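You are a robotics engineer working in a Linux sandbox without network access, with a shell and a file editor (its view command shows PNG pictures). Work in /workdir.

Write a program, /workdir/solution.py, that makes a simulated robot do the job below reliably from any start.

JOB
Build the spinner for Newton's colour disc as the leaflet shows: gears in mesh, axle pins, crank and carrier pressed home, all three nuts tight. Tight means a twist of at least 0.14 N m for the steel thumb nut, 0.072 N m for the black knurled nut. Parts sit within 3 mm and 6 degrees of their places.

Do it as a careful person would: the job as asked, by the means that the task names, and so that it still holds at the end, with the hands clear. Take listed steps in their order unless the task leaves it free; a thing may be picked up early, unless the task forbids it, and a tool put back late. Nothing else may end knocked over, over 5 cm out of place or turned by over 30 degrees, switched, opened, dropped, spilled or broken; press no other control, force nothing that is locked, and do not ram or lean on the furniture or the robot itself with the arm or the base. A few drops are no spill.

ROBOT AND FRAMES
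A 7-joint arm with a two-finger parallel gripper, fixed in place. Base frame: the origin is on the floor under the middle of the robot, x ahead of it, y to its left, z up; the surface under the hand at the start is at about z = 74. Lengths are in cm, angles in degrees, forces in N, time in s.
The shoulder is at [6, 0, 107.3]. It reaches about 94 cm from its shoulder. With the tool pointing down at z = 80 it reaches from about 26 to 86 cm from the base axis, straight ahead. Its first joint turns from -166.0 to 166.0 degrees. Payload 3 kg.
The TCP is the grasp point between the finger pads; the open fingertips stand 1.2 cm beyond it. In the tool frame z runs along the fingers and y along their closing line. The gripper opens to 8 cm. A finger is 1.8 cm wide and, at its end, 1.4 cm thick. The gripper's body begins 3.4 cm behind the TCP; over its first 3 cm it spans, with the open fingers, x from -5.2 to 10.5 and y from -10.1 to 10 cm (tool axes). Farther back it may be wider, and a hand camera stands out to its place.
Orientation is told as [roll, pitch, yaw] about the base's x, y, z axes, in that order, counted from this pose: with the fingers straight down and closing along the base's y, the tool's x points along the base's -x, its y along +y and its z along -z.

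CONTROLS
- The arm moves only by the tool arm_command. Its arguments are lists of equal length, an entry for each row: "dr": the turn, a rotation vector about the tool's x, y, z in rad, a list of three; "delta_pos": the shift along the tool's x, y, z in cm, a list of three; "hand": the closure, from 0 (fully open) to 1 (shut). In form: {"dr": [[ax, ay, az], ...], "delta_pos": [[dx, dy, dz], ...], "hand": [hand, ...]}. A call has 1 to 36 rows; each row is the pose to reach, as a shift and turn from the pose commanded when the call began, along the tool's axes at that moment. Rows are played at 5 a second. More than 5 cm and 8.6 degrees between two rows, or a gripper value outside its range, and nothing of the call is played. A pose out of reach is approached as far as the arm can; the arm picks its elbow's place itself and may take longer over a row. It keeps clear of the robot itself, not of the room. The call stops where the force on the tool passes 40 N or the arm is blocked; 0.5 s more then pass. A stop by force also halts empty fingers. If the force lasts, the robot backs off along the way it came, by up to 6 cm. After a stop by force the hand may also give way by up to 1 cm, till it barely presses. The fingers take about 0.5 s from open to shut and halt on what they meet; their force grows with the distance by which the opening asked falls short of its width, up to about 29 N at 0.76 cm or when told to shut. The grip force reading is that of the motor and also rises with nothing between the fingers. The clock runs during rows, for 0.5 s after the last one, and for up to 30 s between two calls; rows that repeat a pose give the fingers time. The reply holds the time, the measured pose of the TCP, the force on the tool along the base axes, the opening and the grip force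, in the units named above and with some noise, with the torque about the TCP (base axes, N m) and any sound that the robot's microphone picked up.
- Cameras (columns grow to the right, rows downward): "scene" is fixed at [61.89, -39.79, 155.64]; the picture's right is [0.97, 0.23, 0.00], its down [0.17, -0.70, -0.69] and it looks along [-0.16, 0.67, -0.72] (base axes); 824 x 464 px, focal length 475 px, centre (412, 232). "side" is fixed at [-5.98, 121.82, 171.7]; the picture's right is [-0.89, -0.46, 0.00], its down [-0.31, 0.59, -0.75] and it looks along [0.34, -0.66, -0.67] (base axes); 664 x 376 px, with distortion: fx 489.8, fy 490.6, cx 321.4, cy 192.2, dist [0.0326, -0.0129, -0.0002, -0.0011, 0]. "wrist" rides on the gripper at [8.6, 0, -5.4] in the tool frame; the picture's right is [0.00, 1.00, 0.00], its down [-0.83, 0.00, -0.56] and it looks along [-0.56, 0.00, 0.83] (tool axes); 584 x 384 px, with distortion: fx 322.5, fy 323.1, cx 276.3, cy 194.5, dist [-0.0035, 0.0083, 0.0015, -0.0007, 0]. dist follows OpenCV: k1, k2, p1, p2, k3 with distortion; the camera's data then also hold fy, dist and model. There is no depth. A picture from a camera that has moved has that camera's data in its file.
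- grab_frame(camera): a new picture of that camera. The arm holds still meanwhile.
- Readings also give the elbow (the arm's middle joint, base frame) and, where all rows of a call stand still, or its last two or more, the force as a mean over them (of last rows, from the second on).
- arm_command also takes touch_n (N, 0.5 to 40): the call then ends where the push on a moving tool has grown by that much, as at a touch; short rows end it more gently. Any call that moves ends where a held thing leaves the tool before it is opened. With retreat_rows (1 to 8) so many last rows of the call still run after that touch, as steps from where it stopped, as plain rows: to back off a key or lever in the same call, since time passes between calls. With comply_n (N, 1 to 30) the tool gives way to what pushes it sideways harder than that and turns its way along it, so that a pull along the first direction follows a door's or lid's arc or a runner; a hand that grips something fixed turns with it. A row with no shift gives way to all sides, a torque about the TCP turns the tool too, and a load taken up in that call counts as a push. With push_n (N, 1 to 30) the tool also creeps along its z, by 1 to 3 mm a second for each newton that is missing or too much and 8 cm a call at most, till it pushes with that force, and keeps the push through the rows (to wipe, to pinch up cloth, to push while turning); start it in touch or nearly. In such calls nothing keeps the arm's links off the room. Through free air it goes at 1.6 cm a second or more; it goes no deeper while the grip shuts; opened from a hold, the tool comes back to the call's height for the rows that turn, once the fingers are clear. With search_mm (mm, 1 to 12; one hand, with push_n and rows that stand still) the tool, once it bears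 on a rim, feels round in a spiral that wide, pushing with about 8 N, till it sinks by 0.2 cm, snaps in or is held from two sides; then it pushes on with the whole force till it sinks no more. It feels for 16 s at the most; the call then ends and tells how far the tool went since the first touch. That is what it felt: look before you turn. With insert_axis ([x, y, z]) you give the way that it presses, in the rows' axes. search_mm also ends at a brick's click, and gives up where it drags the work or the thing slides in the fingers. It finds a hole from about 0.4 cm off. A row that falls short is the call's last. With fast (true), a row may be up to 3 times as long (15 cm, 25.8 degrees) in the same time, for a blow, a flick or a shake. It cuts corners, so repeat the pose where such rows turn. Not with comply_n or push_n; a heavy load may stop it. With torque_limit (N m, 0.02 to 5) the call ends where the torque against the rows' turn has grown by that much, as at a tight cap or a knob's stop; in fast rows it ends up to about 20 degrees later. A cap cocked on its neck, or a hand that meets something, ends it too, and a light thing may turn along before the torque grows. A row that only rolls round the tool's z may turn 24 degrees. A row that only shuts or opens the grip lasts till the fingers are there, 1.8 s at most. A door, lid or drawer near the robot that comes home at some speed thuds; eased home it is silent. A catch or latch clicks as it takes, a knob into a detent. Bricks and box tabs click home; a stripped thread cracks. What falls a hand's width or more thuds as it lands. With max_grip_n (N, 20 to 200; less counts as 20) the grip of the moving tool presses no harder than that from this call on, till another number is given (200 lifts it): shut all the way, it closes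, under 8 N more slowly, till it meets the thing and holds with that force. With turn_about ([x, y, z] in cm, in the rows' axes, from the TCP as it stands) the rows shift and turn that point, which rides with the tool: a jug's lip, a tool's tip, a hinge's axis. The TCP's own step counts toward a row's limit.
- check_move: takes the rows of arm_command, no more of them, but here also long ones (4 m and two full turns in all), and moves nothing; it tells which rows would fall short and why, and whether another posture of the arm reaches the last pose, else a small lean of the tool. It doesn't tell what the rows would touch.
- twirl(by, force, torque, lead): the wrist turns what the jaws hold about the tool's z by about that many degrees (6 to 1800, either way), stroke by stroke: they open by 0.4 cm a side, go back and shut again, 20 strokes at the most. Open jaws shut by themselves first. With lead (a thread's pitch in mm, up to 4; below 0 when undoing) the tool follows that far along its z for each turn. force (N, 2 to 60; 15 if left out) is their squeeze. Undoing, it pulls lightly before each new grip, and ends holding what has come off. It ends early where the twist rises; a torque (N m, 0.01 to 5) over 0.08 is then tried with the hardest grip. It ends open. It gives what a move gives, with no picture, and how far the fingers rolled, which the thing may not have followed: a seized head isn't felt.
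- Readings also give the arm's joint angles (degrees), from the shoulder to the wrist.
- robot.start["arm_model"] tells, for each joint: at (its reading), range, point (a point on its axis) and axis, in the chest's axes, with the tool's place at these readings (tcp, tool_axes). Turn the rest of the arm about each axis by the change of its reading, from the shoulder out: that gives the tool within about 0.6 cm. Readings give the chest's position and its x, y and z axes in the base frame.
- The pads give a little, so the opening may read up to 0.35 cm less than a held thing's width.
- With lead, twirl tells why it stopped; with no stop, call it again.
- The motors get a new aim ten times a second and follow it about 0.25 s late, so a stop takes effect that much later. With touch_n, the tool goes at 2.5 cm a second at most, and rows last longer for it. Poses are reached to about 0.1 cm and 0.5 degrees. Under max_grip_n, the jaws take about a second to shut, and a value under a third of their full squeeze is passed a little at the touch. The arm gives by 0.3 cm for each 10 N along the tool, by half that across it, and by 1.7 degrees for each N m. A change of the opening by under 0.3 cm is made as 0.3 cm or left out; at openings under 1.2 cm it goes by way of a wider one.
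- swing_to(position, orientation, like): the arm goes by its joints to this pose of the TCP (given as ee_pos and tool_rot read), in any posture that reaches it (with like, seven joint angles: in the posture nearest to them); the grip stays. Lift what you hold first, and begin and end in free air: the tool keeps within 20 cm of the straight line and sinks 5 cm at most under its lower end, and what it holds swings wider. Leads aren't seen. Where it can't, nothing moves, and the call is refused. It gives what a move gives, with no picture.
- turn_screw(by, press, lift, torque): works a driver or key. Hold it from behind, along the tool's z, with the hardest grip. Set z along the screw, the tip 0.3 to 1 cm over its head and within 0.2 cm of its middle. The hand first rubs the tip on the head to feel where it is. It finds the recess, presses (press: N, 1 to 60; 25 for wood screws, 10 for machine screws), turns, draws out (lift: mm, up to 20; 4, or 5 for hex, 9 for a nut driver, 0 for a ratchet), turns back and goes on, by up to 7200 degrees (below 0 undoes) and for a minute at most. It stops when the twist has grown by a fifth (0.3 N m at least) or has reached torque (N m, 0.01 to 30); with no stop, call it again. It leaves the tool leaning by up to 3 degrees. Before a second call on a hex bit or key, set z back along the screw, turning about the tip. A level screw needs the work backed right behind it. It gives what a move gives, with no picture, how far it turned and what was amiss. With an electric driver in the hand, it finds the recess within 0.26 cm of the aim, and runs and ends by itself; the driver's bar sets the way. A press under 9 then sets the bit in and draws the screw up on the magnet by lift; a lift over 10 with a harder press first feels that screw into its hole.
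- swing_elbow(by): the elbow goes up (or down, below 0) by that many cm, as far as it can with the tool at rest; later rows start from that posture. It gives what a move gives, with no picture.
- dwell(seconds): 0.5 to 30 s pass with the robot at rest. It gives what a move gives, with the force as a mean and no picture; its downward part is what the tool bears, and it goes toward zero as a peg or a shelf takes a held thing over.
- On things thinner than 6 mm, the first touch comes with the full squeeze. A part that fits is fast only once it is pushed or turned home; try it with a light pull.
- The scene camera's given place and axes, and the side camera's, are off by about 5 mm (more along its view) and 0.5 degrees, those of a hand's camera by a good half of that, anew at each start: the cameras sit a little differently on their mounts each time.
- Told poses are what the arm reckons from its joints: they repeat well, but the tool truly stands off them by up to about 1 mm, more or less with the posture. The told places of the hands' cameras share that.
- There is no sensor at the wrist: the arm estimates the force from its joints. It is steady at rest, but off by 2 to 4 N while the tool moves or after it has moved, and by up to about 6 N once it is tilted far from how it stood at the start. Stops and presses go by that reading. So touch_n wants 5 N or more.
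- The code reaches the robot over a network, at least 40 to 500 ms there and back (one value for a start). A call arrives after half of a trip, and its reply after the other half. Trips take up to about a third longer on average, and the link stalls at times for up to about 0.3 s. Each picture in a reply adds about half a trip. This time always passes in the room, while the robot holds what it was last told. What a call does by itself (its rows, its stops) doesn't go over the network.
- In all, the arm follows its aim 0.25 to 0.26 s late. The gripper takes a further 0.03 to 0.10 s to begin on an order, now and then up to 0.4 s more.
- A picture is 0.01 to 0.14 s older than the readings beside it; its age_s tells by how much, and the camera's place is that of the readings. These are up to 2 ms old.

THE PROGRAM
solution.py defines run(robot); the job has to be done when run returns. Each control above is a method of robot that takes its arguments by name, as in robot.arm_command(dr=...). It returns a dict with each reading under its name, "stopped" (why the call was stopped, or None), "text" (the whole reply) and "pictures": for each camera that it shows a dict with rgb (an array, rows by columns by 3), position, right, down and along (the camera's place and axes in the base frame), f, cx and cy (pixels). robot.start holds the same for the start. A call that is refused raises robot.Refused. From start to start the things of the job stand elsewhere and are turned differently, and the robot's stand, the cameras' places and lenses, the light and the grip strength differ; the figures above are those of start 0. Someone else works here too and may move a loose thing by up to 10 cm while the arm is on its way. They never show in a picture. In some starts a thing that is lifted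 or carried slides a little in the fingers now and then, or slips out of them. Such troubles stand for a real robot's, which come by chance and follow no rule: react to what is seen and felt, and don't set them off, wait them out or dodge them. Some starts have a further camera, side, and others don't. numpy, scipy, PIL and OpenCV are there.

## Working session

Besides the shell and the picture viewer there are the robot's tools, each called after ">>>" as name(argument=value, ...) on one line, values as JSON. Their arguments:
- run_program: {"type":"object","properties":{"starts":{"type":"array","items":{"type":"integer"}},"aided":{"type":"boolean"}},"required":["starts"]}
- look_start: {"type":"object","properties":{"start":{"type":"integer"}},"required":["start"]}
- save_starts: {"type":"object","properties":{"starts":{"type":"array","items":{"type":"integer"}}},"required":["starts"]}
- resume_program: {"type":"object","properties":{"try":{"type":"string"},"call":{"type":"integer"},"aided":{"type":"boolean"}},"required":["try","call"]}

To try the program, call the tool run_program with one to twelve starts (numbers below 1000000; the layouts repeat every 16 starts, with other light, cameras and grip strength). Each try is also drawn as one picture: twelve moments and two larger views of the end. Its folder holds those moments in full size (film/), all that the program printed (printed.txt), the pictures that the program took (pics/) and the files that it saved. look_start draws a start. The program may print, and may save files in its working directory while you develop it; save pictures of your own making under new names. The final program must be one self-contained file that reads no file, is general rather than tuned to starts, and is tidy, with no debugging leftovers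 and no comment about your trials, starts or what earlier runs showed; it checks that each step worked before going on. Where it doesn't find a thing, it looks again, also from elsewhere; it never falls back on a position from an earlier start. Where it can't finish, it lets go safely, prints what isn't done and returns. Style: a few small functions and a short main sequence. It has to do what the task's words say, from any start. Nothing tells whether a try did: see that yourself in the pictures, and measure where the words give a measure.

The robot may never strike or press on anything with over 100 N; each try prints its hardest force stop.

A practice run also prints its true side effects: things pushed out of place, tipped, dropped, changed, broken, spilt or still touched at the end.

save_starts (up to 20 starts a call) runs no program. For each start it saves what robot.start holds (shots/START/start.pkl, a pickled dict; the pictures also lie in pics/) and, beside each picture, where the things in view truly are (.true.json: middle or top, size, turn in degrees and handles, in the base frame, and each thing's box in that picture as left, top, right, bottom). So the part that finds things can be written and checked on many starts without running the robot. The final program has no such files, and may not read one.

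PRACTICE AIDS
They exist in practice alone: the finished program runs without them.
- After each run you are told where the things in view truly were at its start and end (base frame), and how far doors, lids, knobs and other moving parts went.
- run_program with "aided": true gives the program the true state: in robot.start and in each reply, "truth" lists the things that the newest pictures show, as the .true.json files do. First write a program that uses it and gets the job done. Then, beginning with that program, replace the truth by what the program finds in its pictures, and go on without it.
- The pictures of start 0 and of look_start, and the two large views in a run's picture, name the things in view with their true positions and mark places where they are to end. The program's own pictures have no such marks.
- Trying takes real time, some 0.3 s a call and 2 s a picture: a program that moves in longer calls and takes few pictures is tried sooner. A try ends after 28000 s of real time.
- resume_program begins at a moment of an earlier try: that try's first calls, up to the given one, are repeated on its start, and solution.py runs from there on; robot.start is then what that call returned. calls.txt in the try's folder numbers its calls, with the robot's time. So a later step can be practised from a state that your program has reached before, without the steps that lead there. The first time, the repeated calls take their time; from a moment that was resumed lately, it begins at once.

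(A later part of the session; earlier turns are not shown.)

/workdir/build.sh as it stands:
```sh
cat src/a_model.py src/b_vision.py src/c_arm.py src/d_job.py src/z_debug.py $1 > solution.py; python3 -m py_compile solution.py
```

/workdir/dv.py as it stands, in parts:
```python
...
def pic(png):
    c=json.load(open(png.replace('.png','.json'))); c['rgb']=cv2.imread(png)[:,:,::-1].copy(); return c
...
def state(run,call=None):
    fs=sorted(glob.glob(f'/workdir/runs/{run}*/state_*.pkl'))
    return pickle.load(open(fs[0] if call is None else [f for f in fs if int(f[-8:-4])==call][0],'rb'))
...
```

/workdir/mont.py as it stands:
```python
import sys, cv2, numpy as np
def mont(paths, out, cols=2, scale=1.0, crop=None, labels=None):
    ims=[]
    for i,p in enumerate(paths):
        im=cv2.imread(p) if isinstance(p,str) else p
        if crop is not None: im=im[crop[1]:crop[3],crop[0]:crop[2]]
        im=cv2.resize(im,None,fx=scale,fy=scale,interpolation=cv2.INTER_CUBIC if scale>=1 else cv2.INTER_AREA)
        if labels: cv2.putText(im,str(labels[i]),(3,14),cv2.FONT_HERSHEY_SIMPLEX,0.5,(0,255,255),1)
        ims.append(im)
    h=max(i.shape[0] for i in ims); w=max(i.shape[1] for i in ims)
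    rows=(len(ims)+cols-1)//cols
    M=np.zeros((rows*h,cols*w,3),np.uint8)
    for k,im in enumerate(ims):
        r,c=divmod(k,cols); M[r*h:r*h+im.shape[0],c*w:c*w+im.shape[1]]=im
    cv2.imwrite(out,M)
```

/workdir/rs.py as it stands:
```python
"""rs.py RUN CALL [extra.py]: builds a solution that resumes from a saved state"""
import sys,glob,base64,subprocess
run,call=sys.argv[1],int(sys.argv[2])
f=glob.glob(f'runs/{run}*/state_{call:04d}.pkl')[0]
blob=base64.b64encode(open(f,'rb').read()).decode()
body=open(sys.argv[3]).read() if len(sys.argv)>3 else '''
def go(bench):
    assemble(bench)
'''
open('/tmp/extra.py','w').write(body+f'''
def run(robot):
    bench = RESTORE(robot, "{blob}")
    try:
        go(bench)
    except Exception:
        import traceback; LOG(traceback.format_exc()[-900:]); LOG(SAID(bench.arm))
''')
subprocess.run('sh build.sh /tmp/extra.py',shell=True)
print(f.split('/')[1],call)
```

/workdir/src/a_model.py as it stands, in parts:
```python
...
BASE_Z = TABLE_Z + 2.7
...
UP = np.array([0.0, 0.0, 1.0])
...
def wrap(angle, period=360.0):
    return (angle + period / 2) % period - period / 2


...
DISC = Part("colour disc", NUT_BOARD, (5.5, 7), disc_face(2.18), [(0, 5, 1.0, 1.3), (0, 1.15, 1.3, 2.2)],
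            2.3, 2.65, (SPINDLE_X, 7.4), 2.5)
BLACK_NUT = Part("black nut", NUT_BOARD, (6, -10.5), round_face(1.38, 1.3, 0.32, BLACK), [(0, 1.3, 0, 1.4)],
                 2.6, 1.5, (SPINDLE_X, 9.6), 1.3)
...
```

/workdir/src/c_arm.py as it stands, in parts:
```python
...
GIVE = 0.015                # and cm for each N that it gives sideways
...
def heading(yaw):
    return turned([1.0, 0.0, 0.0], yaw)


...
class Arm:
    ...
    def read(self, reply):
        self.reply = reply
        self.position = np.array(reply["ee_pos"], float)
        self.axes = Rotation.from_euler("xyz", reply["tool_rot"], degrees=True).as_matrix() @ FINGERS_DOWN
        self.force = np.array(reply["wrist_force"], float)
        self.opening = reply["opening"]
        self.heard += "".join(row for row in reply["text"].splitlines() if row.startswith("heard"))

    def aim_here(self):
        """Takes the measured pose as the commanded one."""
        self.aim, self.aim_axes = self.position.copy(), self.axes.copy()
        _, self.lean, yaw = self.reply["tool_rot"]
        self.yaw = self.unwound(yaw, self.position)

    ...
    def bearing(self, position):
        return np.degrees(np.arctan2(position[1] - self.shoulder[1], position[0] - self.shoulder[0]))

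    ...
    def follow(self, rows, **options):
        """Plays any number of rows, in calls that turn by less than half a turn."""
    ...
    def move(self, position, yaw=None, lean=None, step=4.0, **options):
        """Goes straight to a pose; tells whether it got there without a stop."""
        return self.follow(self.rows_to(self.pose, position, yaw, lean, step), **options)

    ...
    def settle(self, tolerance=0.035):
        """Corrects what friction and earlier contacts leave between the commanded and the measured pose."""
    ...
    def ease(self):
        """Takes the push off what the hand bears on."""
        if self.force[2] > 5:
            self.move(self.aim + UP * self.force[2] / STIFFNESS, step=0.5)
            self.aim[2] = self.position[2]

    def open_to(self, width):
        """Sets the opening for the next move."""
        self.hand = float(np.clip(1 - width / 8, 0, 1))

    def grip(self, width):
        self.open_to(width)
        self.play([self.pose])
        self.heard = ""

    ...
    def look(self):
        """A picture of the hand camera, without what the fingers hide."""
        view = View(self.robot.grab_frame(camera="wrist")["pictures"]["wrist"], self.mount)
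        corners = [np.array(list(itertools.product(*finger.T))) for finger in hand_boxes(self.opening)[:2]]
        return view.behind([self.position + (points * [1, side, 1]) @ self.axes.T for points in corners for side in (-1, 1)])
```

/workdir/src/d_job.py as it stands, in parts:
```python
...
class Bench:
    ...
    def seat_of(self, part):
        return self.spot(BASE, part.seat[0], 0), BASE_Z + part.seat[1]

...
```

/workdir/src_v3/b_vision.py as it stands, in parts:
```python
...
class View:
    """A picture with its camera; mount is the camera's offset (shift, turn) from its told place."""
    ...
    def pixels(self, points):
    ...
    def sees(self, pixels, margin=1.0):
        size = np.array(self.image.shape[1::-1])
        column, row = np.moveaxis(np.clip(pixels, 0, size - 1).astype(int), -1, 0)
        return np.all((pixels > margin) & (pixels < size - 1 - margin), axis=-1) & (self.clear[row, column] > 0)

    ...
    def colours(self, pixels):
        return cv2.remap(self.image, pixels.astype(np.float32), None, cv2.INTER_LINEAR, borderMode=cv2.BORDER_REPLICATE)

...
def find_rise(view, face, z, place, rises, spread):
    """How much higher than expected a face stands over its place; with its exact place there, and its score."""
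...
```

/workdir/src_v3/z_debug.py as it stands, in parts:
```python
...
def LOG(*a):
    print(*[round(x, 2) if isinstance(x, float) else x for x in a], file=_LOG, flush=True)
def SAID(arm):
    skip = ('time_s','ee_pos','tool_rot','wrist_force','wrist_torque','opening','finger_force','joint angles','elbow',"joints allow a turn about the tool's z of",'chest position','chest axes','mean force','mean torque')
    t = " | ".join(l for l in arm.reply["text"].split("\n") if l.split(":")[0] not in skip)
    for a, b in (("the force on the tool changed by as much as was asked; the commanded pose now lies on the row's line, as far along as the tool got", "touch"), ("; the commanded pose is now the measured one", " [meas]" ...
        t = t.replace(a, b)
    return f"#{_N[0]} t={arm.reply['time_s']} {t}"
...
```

```bash
cd /workdir && for s in 19 23; do echo ---$s; sed -n '/== thumb nut/,$p' runs/016_start$s/log.txt | cut -c1-220 | head -48; done; echo ---20; tail -14 runs/016_start20/log.txt | cut -c1-260; echo ---25; sed -n '/== crank #/,$p' runs/016_start25/log.txt | cut -c1-200 | head -30
```

```text
---19
== thumb nut #281 t=473.7
    nut board [ 0.06 -0.08 -0.03] 0.98 of 0.40
  thumb nut seen [-0.01 -0.02 -0.03] 0.86 yaw 60
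  grip 1.96 [-1.3 -1.6 -0.1] hold([ 0.01 -0.01],1.49,-120.0)
  in hand [-0.   -0.01] rise 0.00 turn 0.00 score 0.74 open 1.96
    base [-0.05  0.01 -0.1 ] 0.88 of 0.27
  lower [-0.09  0.07  1.34] [-0.9 -3.   0.6] #298 t=497.2 stop 5: touch
  twirl [-0.02  0.07  1.14] [-0.3 -1.7 -0.5] #299 t=517.1 fingers rolled: 140.0 | strokes: 2 | stopped: the grip shut on nothing
    base [0.02 0.   0.2 ] 0.70 of 0.15
  seated [-0. -0.] rise -0.59 score 0.14 True
== thumb nut #303 t=521.1
    nut board [0.   0.05 0.13] 0.78 of 0.71
  thumb nut seen [-0.04  0.01 -0.01] 0.85 yaw 36
  grip 2.1 [ 0.4 -1.5 -0.9] hold([ 0.02 -0.01],1.47,-90.0)
  in hand [ 0.   -0.01] rise -0.01 turn 0.00 score 0.61 open 2.1
    base [ 0.09  0.05 -0.01] 0.93 of 0.33
  lower [-0.05 -0.05  1.3 ] [-1. -3.  2.] #318 t=544.8 stop 5: touch
  twirl [-0.01  0.01  1.02] [ 0.  -2.7 -1. ] #319 t=604.5 fingers rolled: 1020.0 | strokes: 7
  twirl [-0.05 -0.    0.69] [-1.5 -0.7 -1.1] #320 t=673.6 fingers rolled: 1080.0 | strokes: 7
  twirl [-0.07  0.02  0.6 ] [ 0.3 -0.8  0.7] #321 t=705.9 fingers rolled: 223.0 | strokes: 4 | stopped: the twist at the wrist rose to the torque asked for
    base [-0.04  0.   -0.11] 0.95 of 0.46
  seated [0.   0.08] rise -0.14 score 0.62 True
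== crank #325 t=709.8
    nut board [ 0.02  0.   -0.06] 0.92 of 0.45
  crank seen [ 0.58 -0.49 -0.88] 0.81 yaw 116
  grip 1.68 [-0.7 -2.5 -0.4] hold([-0.02 -0.01],2.01,-180.0)
  in hand [-0.    0.01] rise -1.21 turn -0.01 score 0.54 open 1.68
    base [-0.05 -0.07  0.1 ] 0.96 of 0.34
  lower [0.02 0.05 0.21] [-0.1 -2.5  0.2] #341 t=733.9 stop 10: touch
  press 15 [0.07 0.09 0.2 ] [-0.6 -2.5 14.8] #342 t=735.9 
  press 25 [0.09 0.14 0.14] [-1.5 -4.4 26.4] #343 t=737.9 
  press 30 [0.11 0.16 0.13] [-2.6 -3.2 29.9] #344 t=739.9 
  press 30 [0.1  0.17 0.13] [-0.2 -1.6 30. ] #345 t=741.9 
  press 30 [0.12 0.14 0.13] [ 0.2 -0.5 29.3] #346 t=743.9 
  press 30 [0.13 0.14 0.13] [-0.6 -0.8 31.9] #347 t=745.9 
    base [ 0.    0.01 -0.04] 0.99 of 0.40
  seated [-0.   -0.15] rise 1.71 score 0.51 False
  MISHAP the part is not in its seat [43.47 37.58 95.11] 8.0 #352 t=751.1 
== crank #355 t=755.2
  crank seen [0.43 0.9  1.41] 0.66 yaw 19
  MISS 0.0 #363 t=764.9 
  MISHAP the fingers missed their hold [44.09 38.62 86.63] 0.0 #363 t=764.9 
== crank #366 t=768.4
  crank seen [-0.82  0.95 -2.16] 0.24 yaw 19
  crank seen [ 0.92  0.4  -0.02] 0.26 yaw 109
  SEARCH crank [43.7  37.68] upright 76.7 [51.05 43.32 66.  ] 0.29
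  SEARCH crank [31.68 25.66] upright 74.0 [ 29.02  20.34 312.  ] 0.2
  SEARCH crank [27.28 42.09] upright 74.0 [ 19.94  43.26 210.  ] 0.49
---23
== thumb nut #311 t=631.0
    nut board [-0.08 -0.03  0.09] 0.96 of 0.63
  thumb nut seen [-0.   -0.02  0.01] 0.84 yaw 16
  grip 1.97 [-0.8 -0.5 -0.1] hold([ 0.04 -0.02],1.51,-120.0)
  in hand [ 0.   -0.03] rise 0.03 turn 0.00 score 0.68 open 1.97
    base [0.02 0.01 0.04] 0.99 of 0.27
  lower [ 0.01 -0.06  1.36] [-0.5 -1.1  1.3] #331 t=660.9 stop 4: touch
  twirl [-0.02 -0.1   1.1 ] [-1.5 -1.1 -0.2] #332 t=721.1 fingers rolled: 1010.0 | strokes: 7
  twirl [-0.09 -0.04  0.85] [-1.1 -0.9  0.3] #333 t=789.8 fingers rolled: 1080.0 | strokes: 7
  twirl [-0.1  -0.07  0.78] [-0.6 -0.2 -0.2] #334 t=821.7 fingers rolled: 184.0 | strokes: 4 | stopped: the twist at the wrist rose to the torque asked for
    base [ 0.01 -0.02  0.2 ] 0.94 of 0.23
  seated [0.   0.03] rise -0.12 score 0.71 True
== thumb nut #338 t=825.9
    nut board [ 0.05 -0.02  0.1 ] 0.87 of 0.71
  thumb nut seen [-0.03 -0.02 -0.02] 0.80 yaw 50
  grip 2.11 [-0.2 -1.2 -0.9] hold([-0.04 -0.03],1.55,-90.0)
  in hand [0.   0.01] rise 0.02 turn 0.00 score 0.56 open 2.11
    base [ 0.03  0.07 -0.25] 0.99 of 0.33
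  lower [0.07 0.08 1.39] [-0.6 -1.4  0. ] #357 t=853.7 stop 4: touch
  twirl [-0.05  0.11  1.14] [-0.6 -0.3 -0.1] #358 t=872.0 fingers rolled: 60.0 | strokes: 1 | stopped: the grip shut on nothing
    base [ 0.01 -0.02 -0.03] 0.75 of 0.17
  seated [ 0.   -0.15] rise -0.11 score 0.17 True
== crank #362 t=876.2
    nut board [ 0.07 -0.02 -0.05] 0.81 of 0.45
  crank seen [ 0.78 -0.27 -0.11] 0.84 yaw 129
  grip 1.68 [-0.7 -0.5  0.3] hold([ 0.03 -0.01],2.03,-180.0)
  in hand [0.   0.06] rise -1.25 turn 0.11 score 0.58 open 1.68
    base [ 0.01 -0.    0.07] 0.93 of 0.27
  lower [-0.04  0.04  0.1 ] [ 0.  -0.8 -0.2] #373 t=898.9 stop 10: touch
  press 15 [0.09 0.09 0.11] [-3.7 -2.4 14.6] #374 t=901.0 
  press 25 [0.15 0.16 0.1 ] [-3.8 -3.3 26.5] #375 t=903.1 
  press 30 [0.14 0.18 0.06] [-2.9 -2.2 31.5] #376 t=905.2 
  press 30 [0.07 0.14 0.08] [-1.7 -2.3 32.8] #377 t=907.3 
  press 30 [0.05 0.12 0.07] [-0.9 -1.  29.3] #378 t=909.4 
  press 30 [0.06 0.12 0.07] [-0.7 -0.2 31.7] #379 t=911.5 
    base [-0.    0.03 -0.01] 0.93 of 0.26
  seated [-0.01 -0.29] rise 0.27 score 0.03 False
  MISHAP the part is not in its seat [36.13 36.7  95.2 ] 7.99 #384 t=916.7 
== crank #387 t=921.1
    nut board [ 0.02  0.06 -0.09] 0.80 of 0.47
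  crank seen [0.59 0.1  4.91] 0.18 yaw 129
    nut board [-0.06  0.02  0.04] 0.99 of 0.45
  crank seen [-0.37 -0.2  -1.83] 0.20 yaw 38
  SEARCH crank [65.09 23.91] upright 76.2 [ 59.02  24.02 240.  ] 0.3
  SEARCH crank [49.33 17.54] upright 74.0 [ 50.71  12.53 240.  ] 0.41
    again [ 52.12  12.04 235.5 ] 0.27
  SEARCH crank [51.69 34.37] upright 74.0 [63.29 34.58 60.  ] 0.52
    again [64.7  34.09 63.  ] 0.21
---20
  stock blue gear 0.43
  stock yellow gear 0.63
  stock crank spindle 0.46
== axle pin #24 t=52.8
    gear board [0.14 0.01 0.02] 0.83 of 0.29
  axle pin seen [-0.    0.02 -0.  ] 0.54 yaw 30
  grip 0.6 [-0.4  0.9 -0.5] hold([0.02 0.  ],2.51,-165.0)
  MISHAP the arm was stopped on its way: stopped in row 18: the held thing left the tool; the commanded pose is now the measured one [52.54 40.56 94.  ] 0.0 #35 t=70.8 heard: thud | stop 18: the held thing left the tool [meas]
== axle pin #38 t=74.4
    gear board [-0.01  0.01  0.07] 0.79 of 0.29
  axle pin seen [ 0.62 -0.48  0.  ] 0.06 yaw 30
    gear board [-0.02  0.06  0.04] 0.96 of 0.33
  axle pin seen [ 0.44 -0.16  0.  ] 0.06 yaw 120
NOT DONE dropped axle pin
---25
== crank #378 t=905.1
    nut board [-0.02 -0.02 -0.04] 0.81 of 0.45
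  crank seen [ 0.02  0.04 -0.8 ] 0.88 yaw 116
  grip 1.73 [ 0.5  0.1 -0.5] hold([0.01 0.03],1.94,-180.0)
  in hand [0.   0.03] rise -0.58 turn -1.19 score 0.55 open 1.73
    base [-0.05 -0.07  0.  ] 0.99 of 0.35
  lower [-0.04  0.01 -0.43] [-0.2 -0.4  2.3] #397 t=932.1 
  press 15 [ 0.05  0.06 -0.47] [-1.9 -0.2 14.9] #398 t=934.1 
  press 25 [ 0.05  0.05 -0.59] [-5.4  0.6 24.5] #399 t=936.1 heard: snap
    base [-0.01 -0.01  0.02] 1.00 of 0.39
  seated [-0.    0.11] rise 1.90 score 0.61 True
  MISHAP the part is not in its seat [61.28 29.4  93.59] 7.99 #404 t=941.0 
== crank #407 t=945.0
  crank seen [0.65 0.65 1.63] 0.68 yaw 24
  MISS 0.0 #413 t=952.6 
  MISHAP the fingers missed their hold [61.87 30.13 86.8 ] 0.0 #413 t=952.6 
== crank #416 t=956.4
  crank seen [0.71 0.62 1.69] 0.68 yaw 24
  MISS 0.0 #425 t=966.2 
  MISHAP the fingers missed their hold [61.89 30.08 86.8 ] 0.0 #425 t=966.2 
== crank #428 t=969.7
  crank seen [0.68 0.62 1.57] 0.69 yaw 24
  MISS 0.0 #434 t=977.0 
  MISHAP the fingers missed their hold [61.95 30.15 86.8 ] 0.0 #434 t=977.0 
== crank #437 t=980.4
  crank seen [0.68 0.64 1.84] 0.67 yaw 24
  MISS 0.0 #444 t=988.6 
  MISHAP the fingers missed their hold [61.94 30.14 86.78] 0.0 #444 t=988.6 
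NOT DONE the fingers missed their hold
```

```bash
cd /workdir && cat > t8.py <<'E'
from dv import *
import re
def picnum(run, call):
    """picture number of the grab_frame at or after a call"""
    calls=[l.split() for l in open(glob.glob(f'runs/{run}*/calls.txt')[0])]
    return calls
def pics(run):
    fs=sorted(glob.glob(f'runs/{run}*/pics/*_wrist.png')); return [int(f.split('/')[-1][:3]) for f in fs]
if __name__=='__main__':
    for r in ('016_start19','016_start25','016_start26','016_start23'):
        calls=[l.split() for l in open(f'runs/{r}/calls.txt')]
        g=[int(c[0]) for c in calls if c[-1]=='grab_frame']
        p=pics(r)
        print(r,len(g),len(p),[(a,b) for a,b in zip(g,p[1:]) if a>280][:22])
E
python3 t8.py
```

```text
016_start19 89 90 [(281, 323), (283, 325), (289, 331), (291, 333), (303, 347), (305, 349), (311, 355), (325, 372), (327, 374), (334, 381), (352, 400), (357, 405), (368, 416), (370, 418), (372, 420), (374, 422), (376, 425), (378, 427), (380, 429), (382, 431), (384, 433), (386, 435)]
016_start25 77 78 [(284, 324), (295, 336), (297, 338), (307, 349), (309, 351), (315, 357), (328, 371), (330, 373), (336, 380), (338, 382), (352, 398), (354, 401), (364, 411), (378, 427), (380, 429), (390, 439), (404, 454), (409, 459), (418, 468), (430, 480), (439, 490)]
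016_start26 76 77 [(285, 327), (298, 341), (300, 344), (308, 352), (321, 367), (323, 369), (331, 377), (333, 379), (345, 394), (347, 396), (354, 403), (356, 405), (358, 407), (377, 427), (379, 429), (388, 438), (403, 453), (405, 455), (415, 466), (426, 477), (427, 478), (429, 480)]
016_start23 90 91 [(290, 334), (292, 336), (298, 343), (311, 357), (313, 359), (322, 368), (324, 370), (338, 386), (340, 388), (350, 399), (362, 412), (364, 414), (370, 420), (384, 434), (389, 440), (391, 442), (393, 444), (395, 446), (397, 448), (399, 450), (401, 452), (403, 454)]
```

```bash
cd /workdir && cat >> dv.py <<'E'
def PC(run, call):
    """the picture taken at the last grab_frame up to this call"""
    d=glob.glob(f'/workdir/runs/{run}*')[0]
    g=[int(l.split()[0]) for l in open(d+'/calls.txt') if l.split()[-1]=='grab_frame']
    fs=sorted(glob.glob(d+'/pics/*_wrist.png'), key=lambda f:int(f.split('/')[-1].split('_')[0]))[1:]
    return [f for c,f in zip(g,fs) if c<=call][-1]
def VC(run, call):
    return View(pic(PC(run,call)), state(run)['arm']['mount'])
def crop(im, c, h, scale):
    x,y=int(c[0]),int(c[1]); im=cv2.copyMakeBorder(im,h,h,h,h,cv2.BORDER_CONSTANT)
    return cv2.resize(im[y:y+2*h,x:x+2*h],None,fx=scale,fy=scale,interpolation=cv2.INTER_CUBIC)
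E
python3 - <<'E'
from dv import *
ims=[]
for r,cs in (('016_start19',(327,334,352)),('016_start25',(380,390,404))):
    for c in cs: ims.append(cv2.imread(PC(r,c)))
mont(ims,'v/m.png',cols=3,scale=1.1)
E
```

```text
(no output)
```

View /workdir/v/m.png

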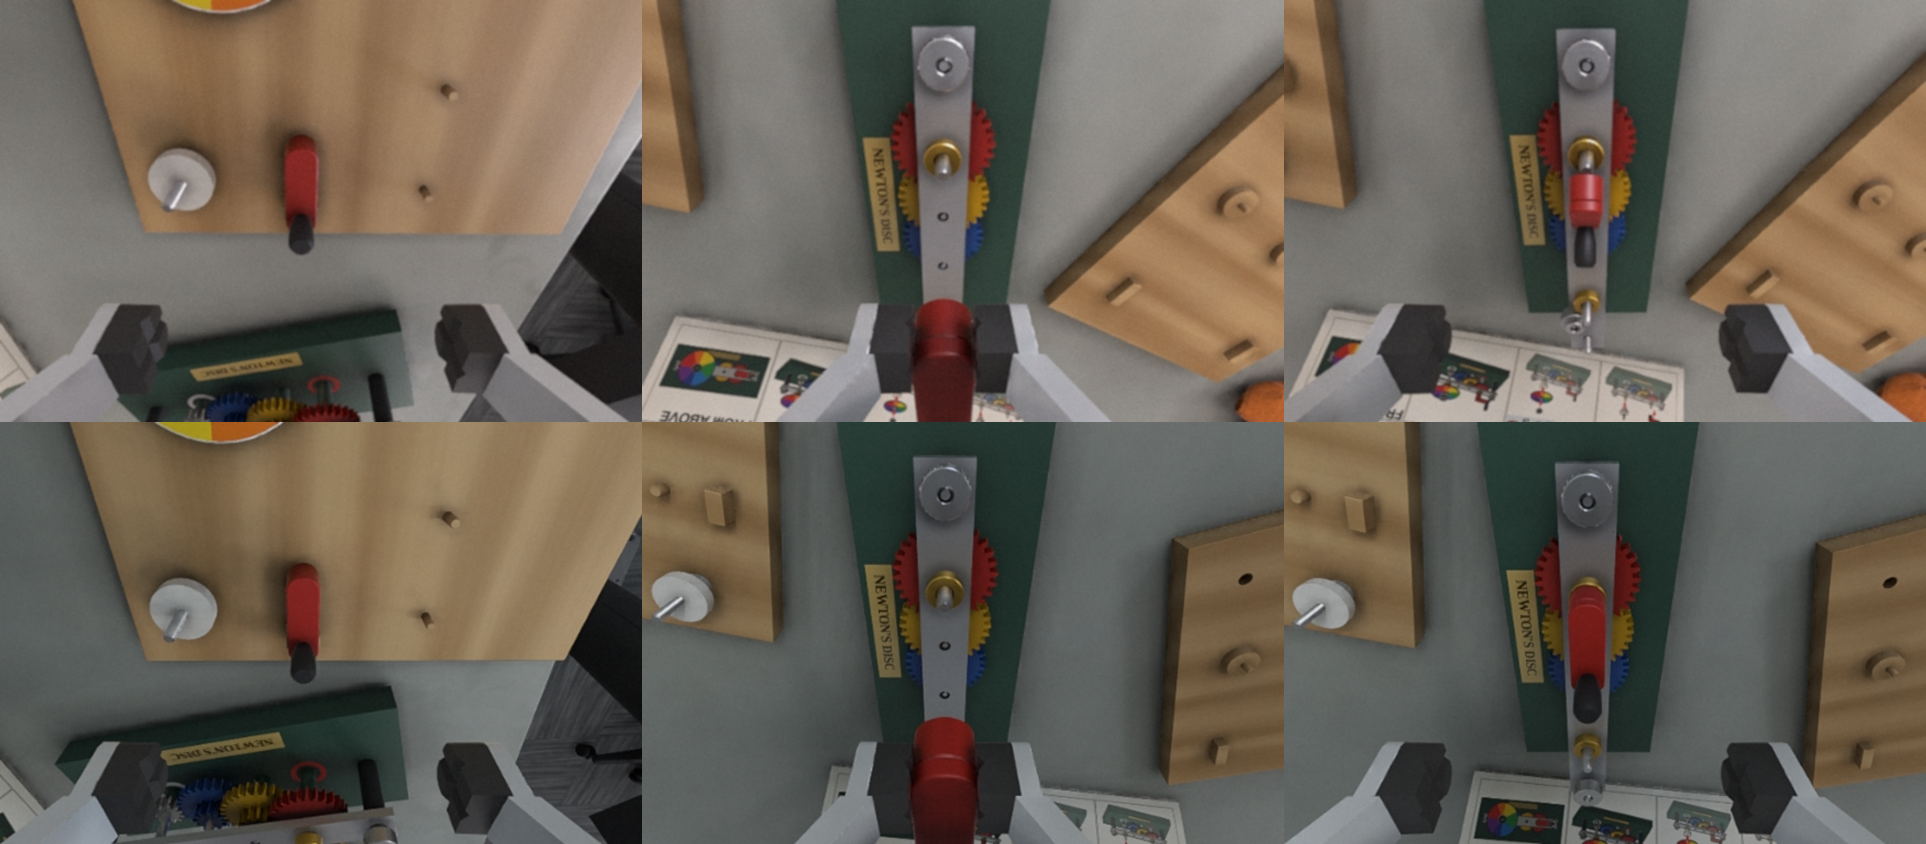

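```bash
cd /workdir && sed -n '/== thumb nut/,/== crank #/p' runs/016_start26/log.txt | cut -c1-200 | tail -13
cat > x6.py <<'E'

def disc_ring(bench, v=None):
    v = v or bench.arm.look(); seat, z = bench.seat_of(DISC)
    a = np.radians(np.arange(360.))
    P = np.c_[seat[0] + 3.8*np.cos(a), seat[1] + 3.8*np.sin(a), np.full(360, z + 1.3)]
    px = v.pixels(P); c = v.colours(px[None])[0]
    ok = v.sees(px) & (np.ptp(c, axis=1) > 0.3 * c.max(1))
    return c / (c.sum(1, keepdims=True) + 1), ok
def disc_turn(ref, now):
    e = [np.mean(np.minimum(np.abs(np.roll(ref[0], k, 0) - now[0]).sum(1), 0.3)[np.roll(ref[1], k) & now[1]]) for k in range(360)]
    return int(wrap(np.nanargmin(e)))
def tq(arm):
    return f"T{arm.reply['wrist_torque'][2]:.3f} " + "".join(l for l in arm.reply["text"].split("\n") if l.startswith("mean torque"))
def roll(arm, yaw, step=22):
    n = int(abs(yaw - arm.yaw) / step) + 1
    return [np.r_[arm.aim, y, 0] for y in np.linspace(arm.yaw, yaw, n + 1)[1:]]
def try_stroke(bench, ref, spot, push, side=0.0, by=160, free=False):
    arm = bench.arm
    seat, z = bench.seat_of(BLACK_NUT)
    y0 = arm.bearing(arm.aim) + 120
    arm.grip(3.4); arm.move(spot); arm.follow(roll(arm, y0)); arm.settle(0.06)
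    v = arm.look(); d0 = disc_turn(ref, disc_ring(bench, v))
    rise, _, sc = find_rise(v, BLACK_NUT.face, z, seat, np.arange(-0.3, 1.0, 0.15), 0)
    if not free: arm.grip(0)
    z0 = arm.position[2]
    if push: arm.push(push, [arm.pose] * 8)
    if side: 
        there = [np.r_[arm.aim + side * GIVE * heading(seat[2] + 90), y0, 0]] * 3
        arm.push(push, there) if push else arm.follow(there)
    rows = roll(arm, y0 - by); rows += rows[-1:] * 3
    arm.push(push, rows) if push else arm.follow(rows)
    f, t, said = arm.force, tq(arm), SAID(arm)
    d1 = disc_turn(ref, disc_ring(bench))
    LOG(f"{'FREE' if free else 'push'} {push} side {side}: nut {rise:.2f}({sc:.2f}) hand {arm.yaw - y0:.0f} disc {d0} -> {d1} ({wrap(d1-d0+90)-90:.0f}) z {z0-BASE_Z:.2f} -> {arm.position[2]-BASE_Z:.2f}", f, t, arm.opening, said)
    arm.ease()
def go(bench):
    arm = bench.arm
    seat, z = bench.seat_of(BLACK_NUT)
    spot = np.r_[arm.position[:2], z + 1.75]
    arm.push(6, roll(arm, arm.yaw - 90)); LOG("first", arm.position[2] - BASE_Z, arm.force, SAID(arm)); arm.ease()
    bench.hold = None
    arm.grip(4); arm.move(arm.aim + 4 * UP); arm.grip(8); arm.move(arm.aim + 6 * UP)
    ref = disc_ring(bench); LOG("ref", ref[1].mean())
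    arm.grip(3.4); arm.move(spot + 2 * UP); arm.settle()
    for push, side, free in [(0,0,1),(0,0,0),(0,0,0),(0,0,0),(4,0,0),(4,0,0),(4,0,0),(0,0,0),(0,0,0),(0,0,0),(0,0,1),(10,0,0),(10,0,0),(20,0,0),(20,0,0),(30,0,0),(30,0,0),(30,0,0),(30,15,0),(30,-15,0),(0,8,0),(0,0,0),(0,0,1)]:
        try_stroke(bench, ref, spot, push, side, free=free)
E
python3 rs.py 016_start26 443 x6.py
```

```text
== thumb nut #321 t=674.0
    nut board [-0.01  0.08  0.  ] 0.90 of 0.72
  thumb nut seen [-0.02 -0.03 -0.01] 0.87 yaw 40
  grip 2.11 [-2.7  0.2  1.3] hold([-0.03 -0.02],1.46,-90.0)
  in hand [-0. -0.] rise -0.07 turn 0.00 score 0.68 open 2.11
    base [-0.03 -0.08 -0.41] 0.87 of 0.28
  lower [-0.05  0.02  0.51] [-0.5  0.9  0.8] #338 t=700.4 stop 7: touch
  twirl [-0.   -0.06  0.13] [-0.1 -1.   0.5] #339 t=760.5 fingers rolled: 1090.0 | strokes: 7
  twirl [-0.01 -0.07 -0.34] [-1.3  0.8 -1.5] #340 t=829.0 fingers rolled: 1080.0 | strokes: 7
  twirl [-0.08 -0.17  1.02] [-1.6 -1.9  1. ] #341 t=876.5 fingers rolled: 0.0 | strokes: 0 | stopped: the grip shut on nothing
    base [0.13 0.19 0.48] 0.19 of 0.14
  seated [-0.    0.02] rise 2.03 score 0.12 True
== crank #345 t=880.4
016_start26 443
```

>>> resume_program(try="016_start26", call=443)

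```text
start 26: the program ran to its end; ended at 1312 s after 241 calls; force stops 0; side effects: none; picture: runs/017_start26/film.png
truly, at the start (base frame, cm): spinner base middle [54.9, 46.9, 78.6], turned -54.0 degrees; pillar middle [60.7, 20.0, 78.5], turned -129.0 degrees; flanged bush middle [70.0, 12.4, 76.9], turned -129.0 degrees; pillar middle [65.4, 16.2, 78.5], turned -129.0 degrees; flanged bush middle [74.7, 8.7, 76.9], turned -129.0 degrees; orange spacer middle [21.8, 60.5, 76.7], turned -138.0 degrees; crank spindle middle [20.1, 73.7, 79.1], turned -48.0 degrees; disc spindle middle [26.1, 55.6, 79.1], turned -48.0 degrees; blue double gear middle [31.4, 61.0, 77.9], turned -48.0 degrees; yellow double gear middle [26.5, 68.0, 77.9], turned -48.0 degrees; bridge bar middle [34.3, 75.0, 77.5], turned -48.0 degrees; colour disc middle [78.9, 19.4, 77.8], turned -129.0 degrees; axle pin middle [13.8, 69.4, 78.0], turned -138.0 degrees; steel thumb nut middle [56.6, 15.0, 76.9], turned -129.0 degrees; axle pin middle [17.8, 65.0, 78.0], turned -138.0 degrees; steel thumb nut middle [61.3, 11.2, 76.9], turned -129.0 degrees
truly, at the end (base frame, cm): spinner base middle [56.4, 48.8, 78.6], turned -64.0 degrees; pillar middle [61.2, 38.9, 79.0], turned -109.0 degrees; flanged bush middle [59.1, 43.3, 82.1], turned -75.0 degrees; pillar middle [51.6, 58.7, 79.0], turned -105.0 degrees; flanged bush middle [53.8, 54.3, 82.2], turned -69.0 degrees; crank spindle middle [53.8, 54.2, 79.6], turned 5.0 degrees; disc spindle middle [59.1, 43.3, 79.6], turned -120.0 degrees; blue double gear middle [57.3, 47.0, 78.8], turned 73.0 degrees; yellow double gear middle [55.5, 50.6, 79.8], turned 98.0 degrees; bridge bar middle [56.4, 48.8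, 81.6], turned -64.0 degrees; colour disc middle [59.0, 43.3, 85.7], turned -139.0 degrees; axle pin middle [55.5, 50.6, 78.5], turned 142.0 degrees; steel thumb nut middle [61.2, 38.9, 82.6], turned -97.0 degrees; axle pin middle [57.3, 47.0, 78.5], turned 172.0 degrees; steel thumb nut middle [51.6, 58.7, 82.6], turned -57.0 degrees; red crank middle [51.8, 57.0, 84.6], turned -65.0 degrees
```

```bash
cd /workdir; cut -c1-230 runs/017_start26/log.txt
```

```text
first 11.69 [-0.9 -1.1  6.7] #444 t=1027.5 
ref 1.0
FREE 0 side 0: nut 0.62(0.67) hand -160 disc -1 -> 0 (1) z 11.46 -> 11.41 [-2.5  0.3 -1. ] T-0.200  3.42 #461 t=1045.2 
push 0 side 0: nut 0.63(0.75) hand -160 disc -1 -> -118 (-117) z 11.32 -> 11.29 [-2.8  0.8  0.4] T-0.080  2.39 #469 t=1054.2 
push 0 side 0: nut 0.62(0.71) hand -160 disc -116 -> 120 (-124) z 11.30 -> 11.30 [-0.8  0.  -1.2] T-0.110  2.48 #476 t=1062.6 
push 0 side 0: nut 0.63(0.73) hand -160 disc 119 -> 6 (-113) z 11.30 -> 11.28 [-2.6  0.1  1. ] T-0.020  2.45 #483 t=1071.0 
push 4 side 0: nut 0.61(0.67) hand -160 disc 6 -> 6 (0) z 11.38 -> 11.31 [-1.   1.2  3.6] T-0.100  2.45 #495 t=1085.1 
push 4 side 0: nut 0.52(0.72) hand -160 disc 6 -> 4 (-2) z 11.29 -> 11.24 [-3.   0.5  3.9] T-0.070  2.5 #506 t=1098.8 
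push 4 side 0: nut 0.49(0.66) hand -160 disc 4 -> 1 (-3) z 11.38 -> 11.31 [-1.6 -1.7  5.3] T-0.050  2.36 #515 t=1110.5 
push 0 side 0: nut 0.39(0.65) hand -160 disc 3 -> -39 (-42) z 11.37 -> 11.32 [-2.5  2.4  0. ] T-0.020  2.5 #525 t=1121.3 
push 0 side 0: nut 0.42(0.63) hand -160 disc -36 -> -163 (-127) z 11.29 -> 11.27 [ 0.1 -0.3  0.6] T-0.020  2.36 #532 t=1129.9 
push 0 side 0: nut 0.39(0.72) hand -160 disc -161 -> 73 (-126) z 11.29 -> 11.26 [-0.1 -0.5  1.1] T-0.020  2.5 #540 t=1139.1 
FREE 0 side 0: nut 0.39(0.73) hand -160 disc 71 -> 73 (2) z 11.38 -> 11.35 [-2.1 -0.7  0.9] T0.000  3.4 #550 t=1149.7 
push 10 side 0: nut 0.41(0.74) hand -160 disc 72 -> 73 (1) z 11.37 -> 11.31 [-2.3 -2.9  9. ] T-0.130  2.38 #562 t=1163.8 
push 10 side 0: nut 0.29(0.68) hand -160 disc 72 -> 72 (0) z 11.40 -> 11.31 [-2.9 -1.9 10.2] T-0.010  2.47 #574 t=1177.8 
push 20 side 0: nut 0.27(0.64) hand -160 disc 72 -> 72 (0) z 11.31 -> 11.21 [-1.8 -1.9 19.7] T-0.080  2.45 #584 t=1190.3 
push 20 side 0: nut 0.27(0.71) hand -160 disc 72 -> 72 (0) z 11.36 -> 11.18 [-4.9 -2.  19.5] T0.030  2.34 #594 t=1203.3 
push 30 side 0: nut 0.20(0.73) hand -160 disc 71 -> 70 (-1) z 11.36 -> 11.13 [-7.1 -2.5 30.2] T-0.110  2.5 #604 t=1216.4 
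push 30 side 0: nut 0.17(0.74) hand -160 disc 71 -> 71 (0) z 11.33 -> 11.14 [-5.3 -3.7 29.2] T-0.110  2.34 #617 t=1232.2 
push 30 side 0: nut 0.11(0.77) hand -160 disc 70 -> 71 (1) z 11.36 -> 11.15 [-1.  -1.6 29.1] T-0.020  2.48 #628 t=1246.4 
push 30 side 15: nut 0.07(0.73) hand -160 disc 70 -> 69 (-1) z 11.37 -> 11.06 [-9.2 -7.3 30.4] T-0.130  2.34 #642 t=1263.7 
push 30 side -15: nut -0.00(0.75) hand -160 disc 70 -> -74 (-144) z 11.36 -> 11.18 [-1.5 -2.9 28.5] T0.080  2.5 #656 t=1280.7 
push 0 side 8: nut -0.01(0.68) hand -160 disc -68 -> 132 (-160) z 11.30 -> 11.33 [-2.9 -0.6  2. ] T-0.120  2.34 #666 t=1292.7 
push 0 side 0: nut -0.03(0.68) hand -160 disc 130 -> -30 (-160) z 11.32 -> 11.30 [0.5 1.6 2.1] T-0.010  2.48 #673 t=1301.1 
FREE 0 side 0: nut -0.02(0.70) hand -160 disc -26 -> -30 (-4) z 11.43 -> 11.34 [-0.2 -0.6 -0.7] T-0.030  3.38 #683 t=1311.7 
```

```bash
cd /workdir
python3 - <<'E'
s=open('/workdir/x6.py').read()
s=s[:s.index('def go(bench):')]+'''
def samples(arm, push, n=10, step=2.0):
    out = []
    for k in range(n):
        rows = [np.r_[arm.aim, arm.yaw - step * i, 0] for i in (1, 2, 3)]
        arm.push(push, rows) if push else arm.follow(rows)
        out.append(arm.reply["wrist_torque"][2])
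    return np.array(out)
def limits(arm, push):
    out = []
    for lim in (0.05, 0.08, 0.12, 0.16):
        back = [np.r_[arm.aim, arm.yaw + 0.0, 0]] * 2
        rows = [np.r_[arm.aim, arm.yaw - 3.0 * i, 0] for i in range(1, 7)]
        y = arm.yaw
        arm.push(push, rows, torque_limit=lim) if push else arm.follow(rows, torque_limit=lim)
        out.append(f"{lim}:{'TRIP' if arm.reply['stopped'] else 'ok'}({y - arm.yaw:.0f})")
    return " ".join(out)
def regrip(bench, spot, free, y=150):
    arm = bench.arm
    arm.ease(); arm.grip(3.4); arm.move(spot); arm.follow(roll(arm, arm.bearing(spot) + y)); arm.settle(0.06)
    if not free: arm.grip(0)
def go(bench):
    arm = bench.arm
    seat, z = bench.seat_of(BLACK_NUT)
    spot = np.r_[arm.position[:2], z + 1.75]
    arm.push(6, roll(arm, arm.yaw - 90)); arm.ease()
    bench.hold = None
    arm.grip(4); arm.move(arm.aim + 4 * UP); arm.grip(8); arm.move(arm.aim + 6 * UP)
    ref = disc_ring(bench)
    arm.grip(3.4); arm.move(spot + 2 * UP); arm.settle()
    for k in range(9):
        try_stroke(bench, ref, spot, 8, by=210)
    for push, side, free in [(0,0,1),(0,0,0),(15,0,0),(30,0,0),(30,12,0),(0,0,1),(30,24,0)]:
        regrip(bench, spot, free)
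        d0 = disc_turn(ref, disc_ring(bench)); y0 = arm.yaw
        if push: arm.push(push, [arm.pose] * 8)
        if side: arm.push(push, [np.r_[arm.aim + side * GIVE * heading(arm.bearing(spot)), arm.yaw, 0]] * 3)
        t = samples(arm, push, 16); f = arm.force
        d1 = disc_turn(ref, disc_ring(bench)); y1 = arm.yaw
        LOG("FREE" if free else "push", push, side, f, f"hand {y1 - y0:.0f} disc {wrap(d1 - d0):.0f} mean {t[4:].mean():.3f} sd {t[4:].std():.3f}", t, limits(arm, push))
    for torque in (0.05, 0.08):
        regrip(bench, spot + 0.3 * UP, False, 60)
        arm.push(20, [arm.pose] * 8); z0 = arm.position[2]
        arm.read(arm.robot.twirl(by=30, force=30, torque=torque))
        LOG("twirl", torque, arm.position[2] - z0, arm.force, arm.opening, SAID(arm)); arm.aim_here(); arm.lean = 0; arm.open_to(arm.opening)
'''
open('/workdir/x7.py','w').write(s)
E
python3 rs.py 016_start26 443 x7.py
```

```text
016_start26 443
```

>>> resume_program(try="016_start26", call=443)

```text
start 26: the program ran to its end; ended at 1452 s after 348 calls; force stops 0; side effects: none; picture: runs/018_start26/film.png
truly, at the start (base frame, cm): spinner base middle [54.9, 46.9, 78.6], turned -54.0 degrees; pillar middle [60.7, 20.0, 78.5], turned -129.0 degrees; flanged bush middle [70.0, 12.4, 76.9], turned -129.0 degrees; pillar middle [65.4, 16.2, 78.5], turned -129.0 degrees; flanged bush middle [74.7, 8.7, 76.9], turned -129.0 degrees; orange spacer middle [21.8, 60.5, 76.7], turned -138.0 degrees; crank spindle middle [20.1, 73.7, 79.1], turned -48.0 degrees; disc spindle middle [26.1, 55.6, 79.1], turned -48.0 degrees; blue double gear middle [31.4, 61.0, 77.9], turned -48.0 degrees; yellow double gear middle [26.5, 68.0, 77.9], turned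 -48.0 degrees; bridge bar middle [34.3, 75.0, 77.5], turned -48.0 degrees; colour disc middle [78.9, 19.4, 77.8], turned -129.0 degrees; axle pin middle [13.8, 69.4, 78.0], turned -138.0 degrees; steel thumb nut middle [56.6, 15.0, 76.9], turned -129.0 degrees; axle pin middle [17.8, 65.0, 78.0], turned -138.0 degrees; steel thumb nut middle [61.3, 11.2, 76.9], turned -129.0 degrees
truly, at the end (base frame, cm): spinner base middle [56.4, 48.8, 78.6], turned -64.0 degrees; pillar middle [61.2, 38.9, 79.0], turned -109.0 degrees; flanged bush middle [59.1, 43.3, 82.0], turned -87.0 degrees; pillar middle [51.6, 58.7, 79.0], turned -105.0 degrees; flanged bush middle [53.8, 54.3, 82.2], turned -69.0 degrees; crank spindle middle [53.8, 54.3, 79.6], turned -50.0 degrees; disc spindle middle [59.1, 43.3, 79.6], turned -141.0 degrees; blue double gear middle [57.3, 47.0, 78.9], turned 134.0 degrees; yellow double gear middle [55.5, 50.6, 79.9], turned -133.0 degrees; bridge bar middle [56.4, 48.8, 81.6], turned -64.0 degrees; colour disc middle [59.0, 43.3, 85.7], turned 44.0 degrees; steel thumb nut middle [61.2, 38.9, 82.6], turned -97.0 degrees; steel thumb nut middle [51.6, 58.7, 82.6], turned -57.0 degrees; red crank middle [51.7, 57.2, 84.6], turned -65.0 degrees; disc carrier middle [59.1, 43.3, 85.2], turned 44.0 degrees; black knurled nut middle [59.1, 43.3, 87.0], turned 46.0 degrees
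```

```bash
cd /workdir; cut -c1-300 runs/018_start26/log.txt
```

```text
push 8 side 0.0: nut 0.61(0.68) hand -210 disc -1 -> -2 (-1) z 11.39 -> 11.26 [-0.3 -2.5  8.4] T-0.080  2.36 #466 t=1051.5 
push 8 side 0.0: nut 0.61(0.61) hand -210 disc 0 -> -1 (-1) z 11.29 -> 11.19 [-3.6 -0.8  8.4] T-0.090  2.48 #477 t=1065.8 
push 8 side 0.0: nut 0.51(0.63) hand -210 disc 0 -> 0 (0) z 11.36 -> 11.26 [-1.1 -1.1  7.4] T-0.110  2.5 #490 t=1081.8 
push 8 side 0.0: nut 0.42(0.61) hand -210 disc -2 -> -1 (1) z 11.37 -> 11.27 [-2.  -2.5  6.8] T-0.070  2.36 #502 t=1096.9 
push 8 side 0.0: nut 0.37(0.71) hand -210 disc -1 -> -2 (-1) z 11.40 -> 11.32 [-2.6 -1.9  7.6] T0.020  2.47 #517 t=1114.7 
push 8 side 0.0: nut 0.35(0.66) hand -210 disc -3 -> -2 (1) z 11.35 -> 11.25 [-3.2 -2.1  9.3] T-0.040  2.48 #530 t=1130.6 
push 8 side 0.0: nut 0.26(0.70) hand -210 disc -2 -> -2 (0) z 11.40 -> 11.31 [-2.9 -0.5  7.1] T-0.070  2.34 #544 t=1147.1 
push 8 side 0.0: nut 0.16(0.76) hand -210 disc -1 -> -2 (-1) z 11.37 -> 11.30 [-3.1 -1.2  7.6] T-0.100  2.47 #556 t=1161.9 
push 8 side 0.0: nut 0.20(0.64) hand -210 disc -2 -> -3 (-1) z 11.33 -> 11.26 [-1.  -2.2  8.6] T-0.150  2.48 #571 t=1179.2 
FREE 0 0 [-1.9 -1.1 -0.9] hand -96 disc -3 mean -0.081 sd 0.061 [-0.12 -0.13 -0.11 -0.01 -0.06 -0.14 -0.11 -0.21 -0.07 -0.05 -0.08 -0.11 -0.09  0.03  0.01 -0.09] 0.05:TRIP(6) 0.08:ok(18) 0.12:ok(18) 0.16:ok(18)
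push 0 0 [-2.7  0.6  2.4] hand -96 disc -93 mean -0.052 sd 0.065 [-0.01 -0.04 -0.02 -0.03 -0.12 -0.1  -0.2  -0.05 -0.04 -0.01 -0.07  0.02  0.05 -0.05 -0.06  0.01] 0.05:ok(18) 0.08:ok(18) 0.12:ok(18) 0.16:ok(18)
push 15 0 [-3.4 -2.2 16.3] hand -96 disc 0 mean -0.069 sd 0.069 [ 0.04 -0.01 -0.1  -0.07 -0.12  0.04 -0.1  -0.02 -0.08 -0.16 -0.03 -0.16 -0.1   0.02 -0.14  0.02] 0.05:ok(18) 0.08:TRIP(3) 0.12:ok(18) 0.16:ok(18)
push 30 0 [-6.3 -4.2 27.7] hand -96 disc -69 mean 0.002 sd 0.043 [-0.07  0.04 -0.05 -0.08  0.01  0.03  0.03  0.02 -0.01  0.   -0.1   0.09 -0.03 -0.02  0.01 -0.01] 0.05:TRIP(0) 0.08:TRIP(8) 0.12:TRIP(9) 0.16:TRIP(11)
push 30 12 [-10.   -4.9  29.8] hand -96 disc -103 mean -0.012 sd 0.054 [ 0.11  0.04  0.01  0.06 -0.02  0.02 -0.01  0.11 -0.08  0.04 -0.04 -0.08 -0.04  0.04 -0.06 -0.03] 0.05:TRIP(1) 0.08:TRIP(5) 0.12:TRIP(11) 0.16:ok(18)
FREE 0 0 [-1.7 -0.7 -0.1] hand -96 disc 1 mean -0.051 sd 0.070 [ 0.03 -0.07 -0.02 -0.04 -0.01  0.   -0.18 -0.05 -0.04 -0.14 -0.06 -0.1   0.08 -0.03 -0.11  0.03] 0.05:ok(18) 0.08:ok(18) 0.12:ok(18) 0.16:TRIP(18)
push 30 24 [-12.3  -8.   30.4] hand -96 disc -97 mean -0.024 sd 0.052 [ 0.09 -0.03 -0.03  0.01 -0.01  0.    0.01 -0.11  0.08  0.   -0.04 -0.05 -0.01  0.01 -0.05 -0.12] 0.05:TRIP(1) 0.08:TRIP(2) 0.12:TRIP(4) 0.16:TRIP(5)
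twirl 0.05 -0.01 [-2.8  0.   0.5] 3.89 #782 t=1438.5 fingers rolled: 30.0 | strokes: 1
twirl 0.08 0.0 [-1.6  0.1  0.4] 3.64 #791 t=1451.7 fingers rolled: 30.0 | strokes: 1
```

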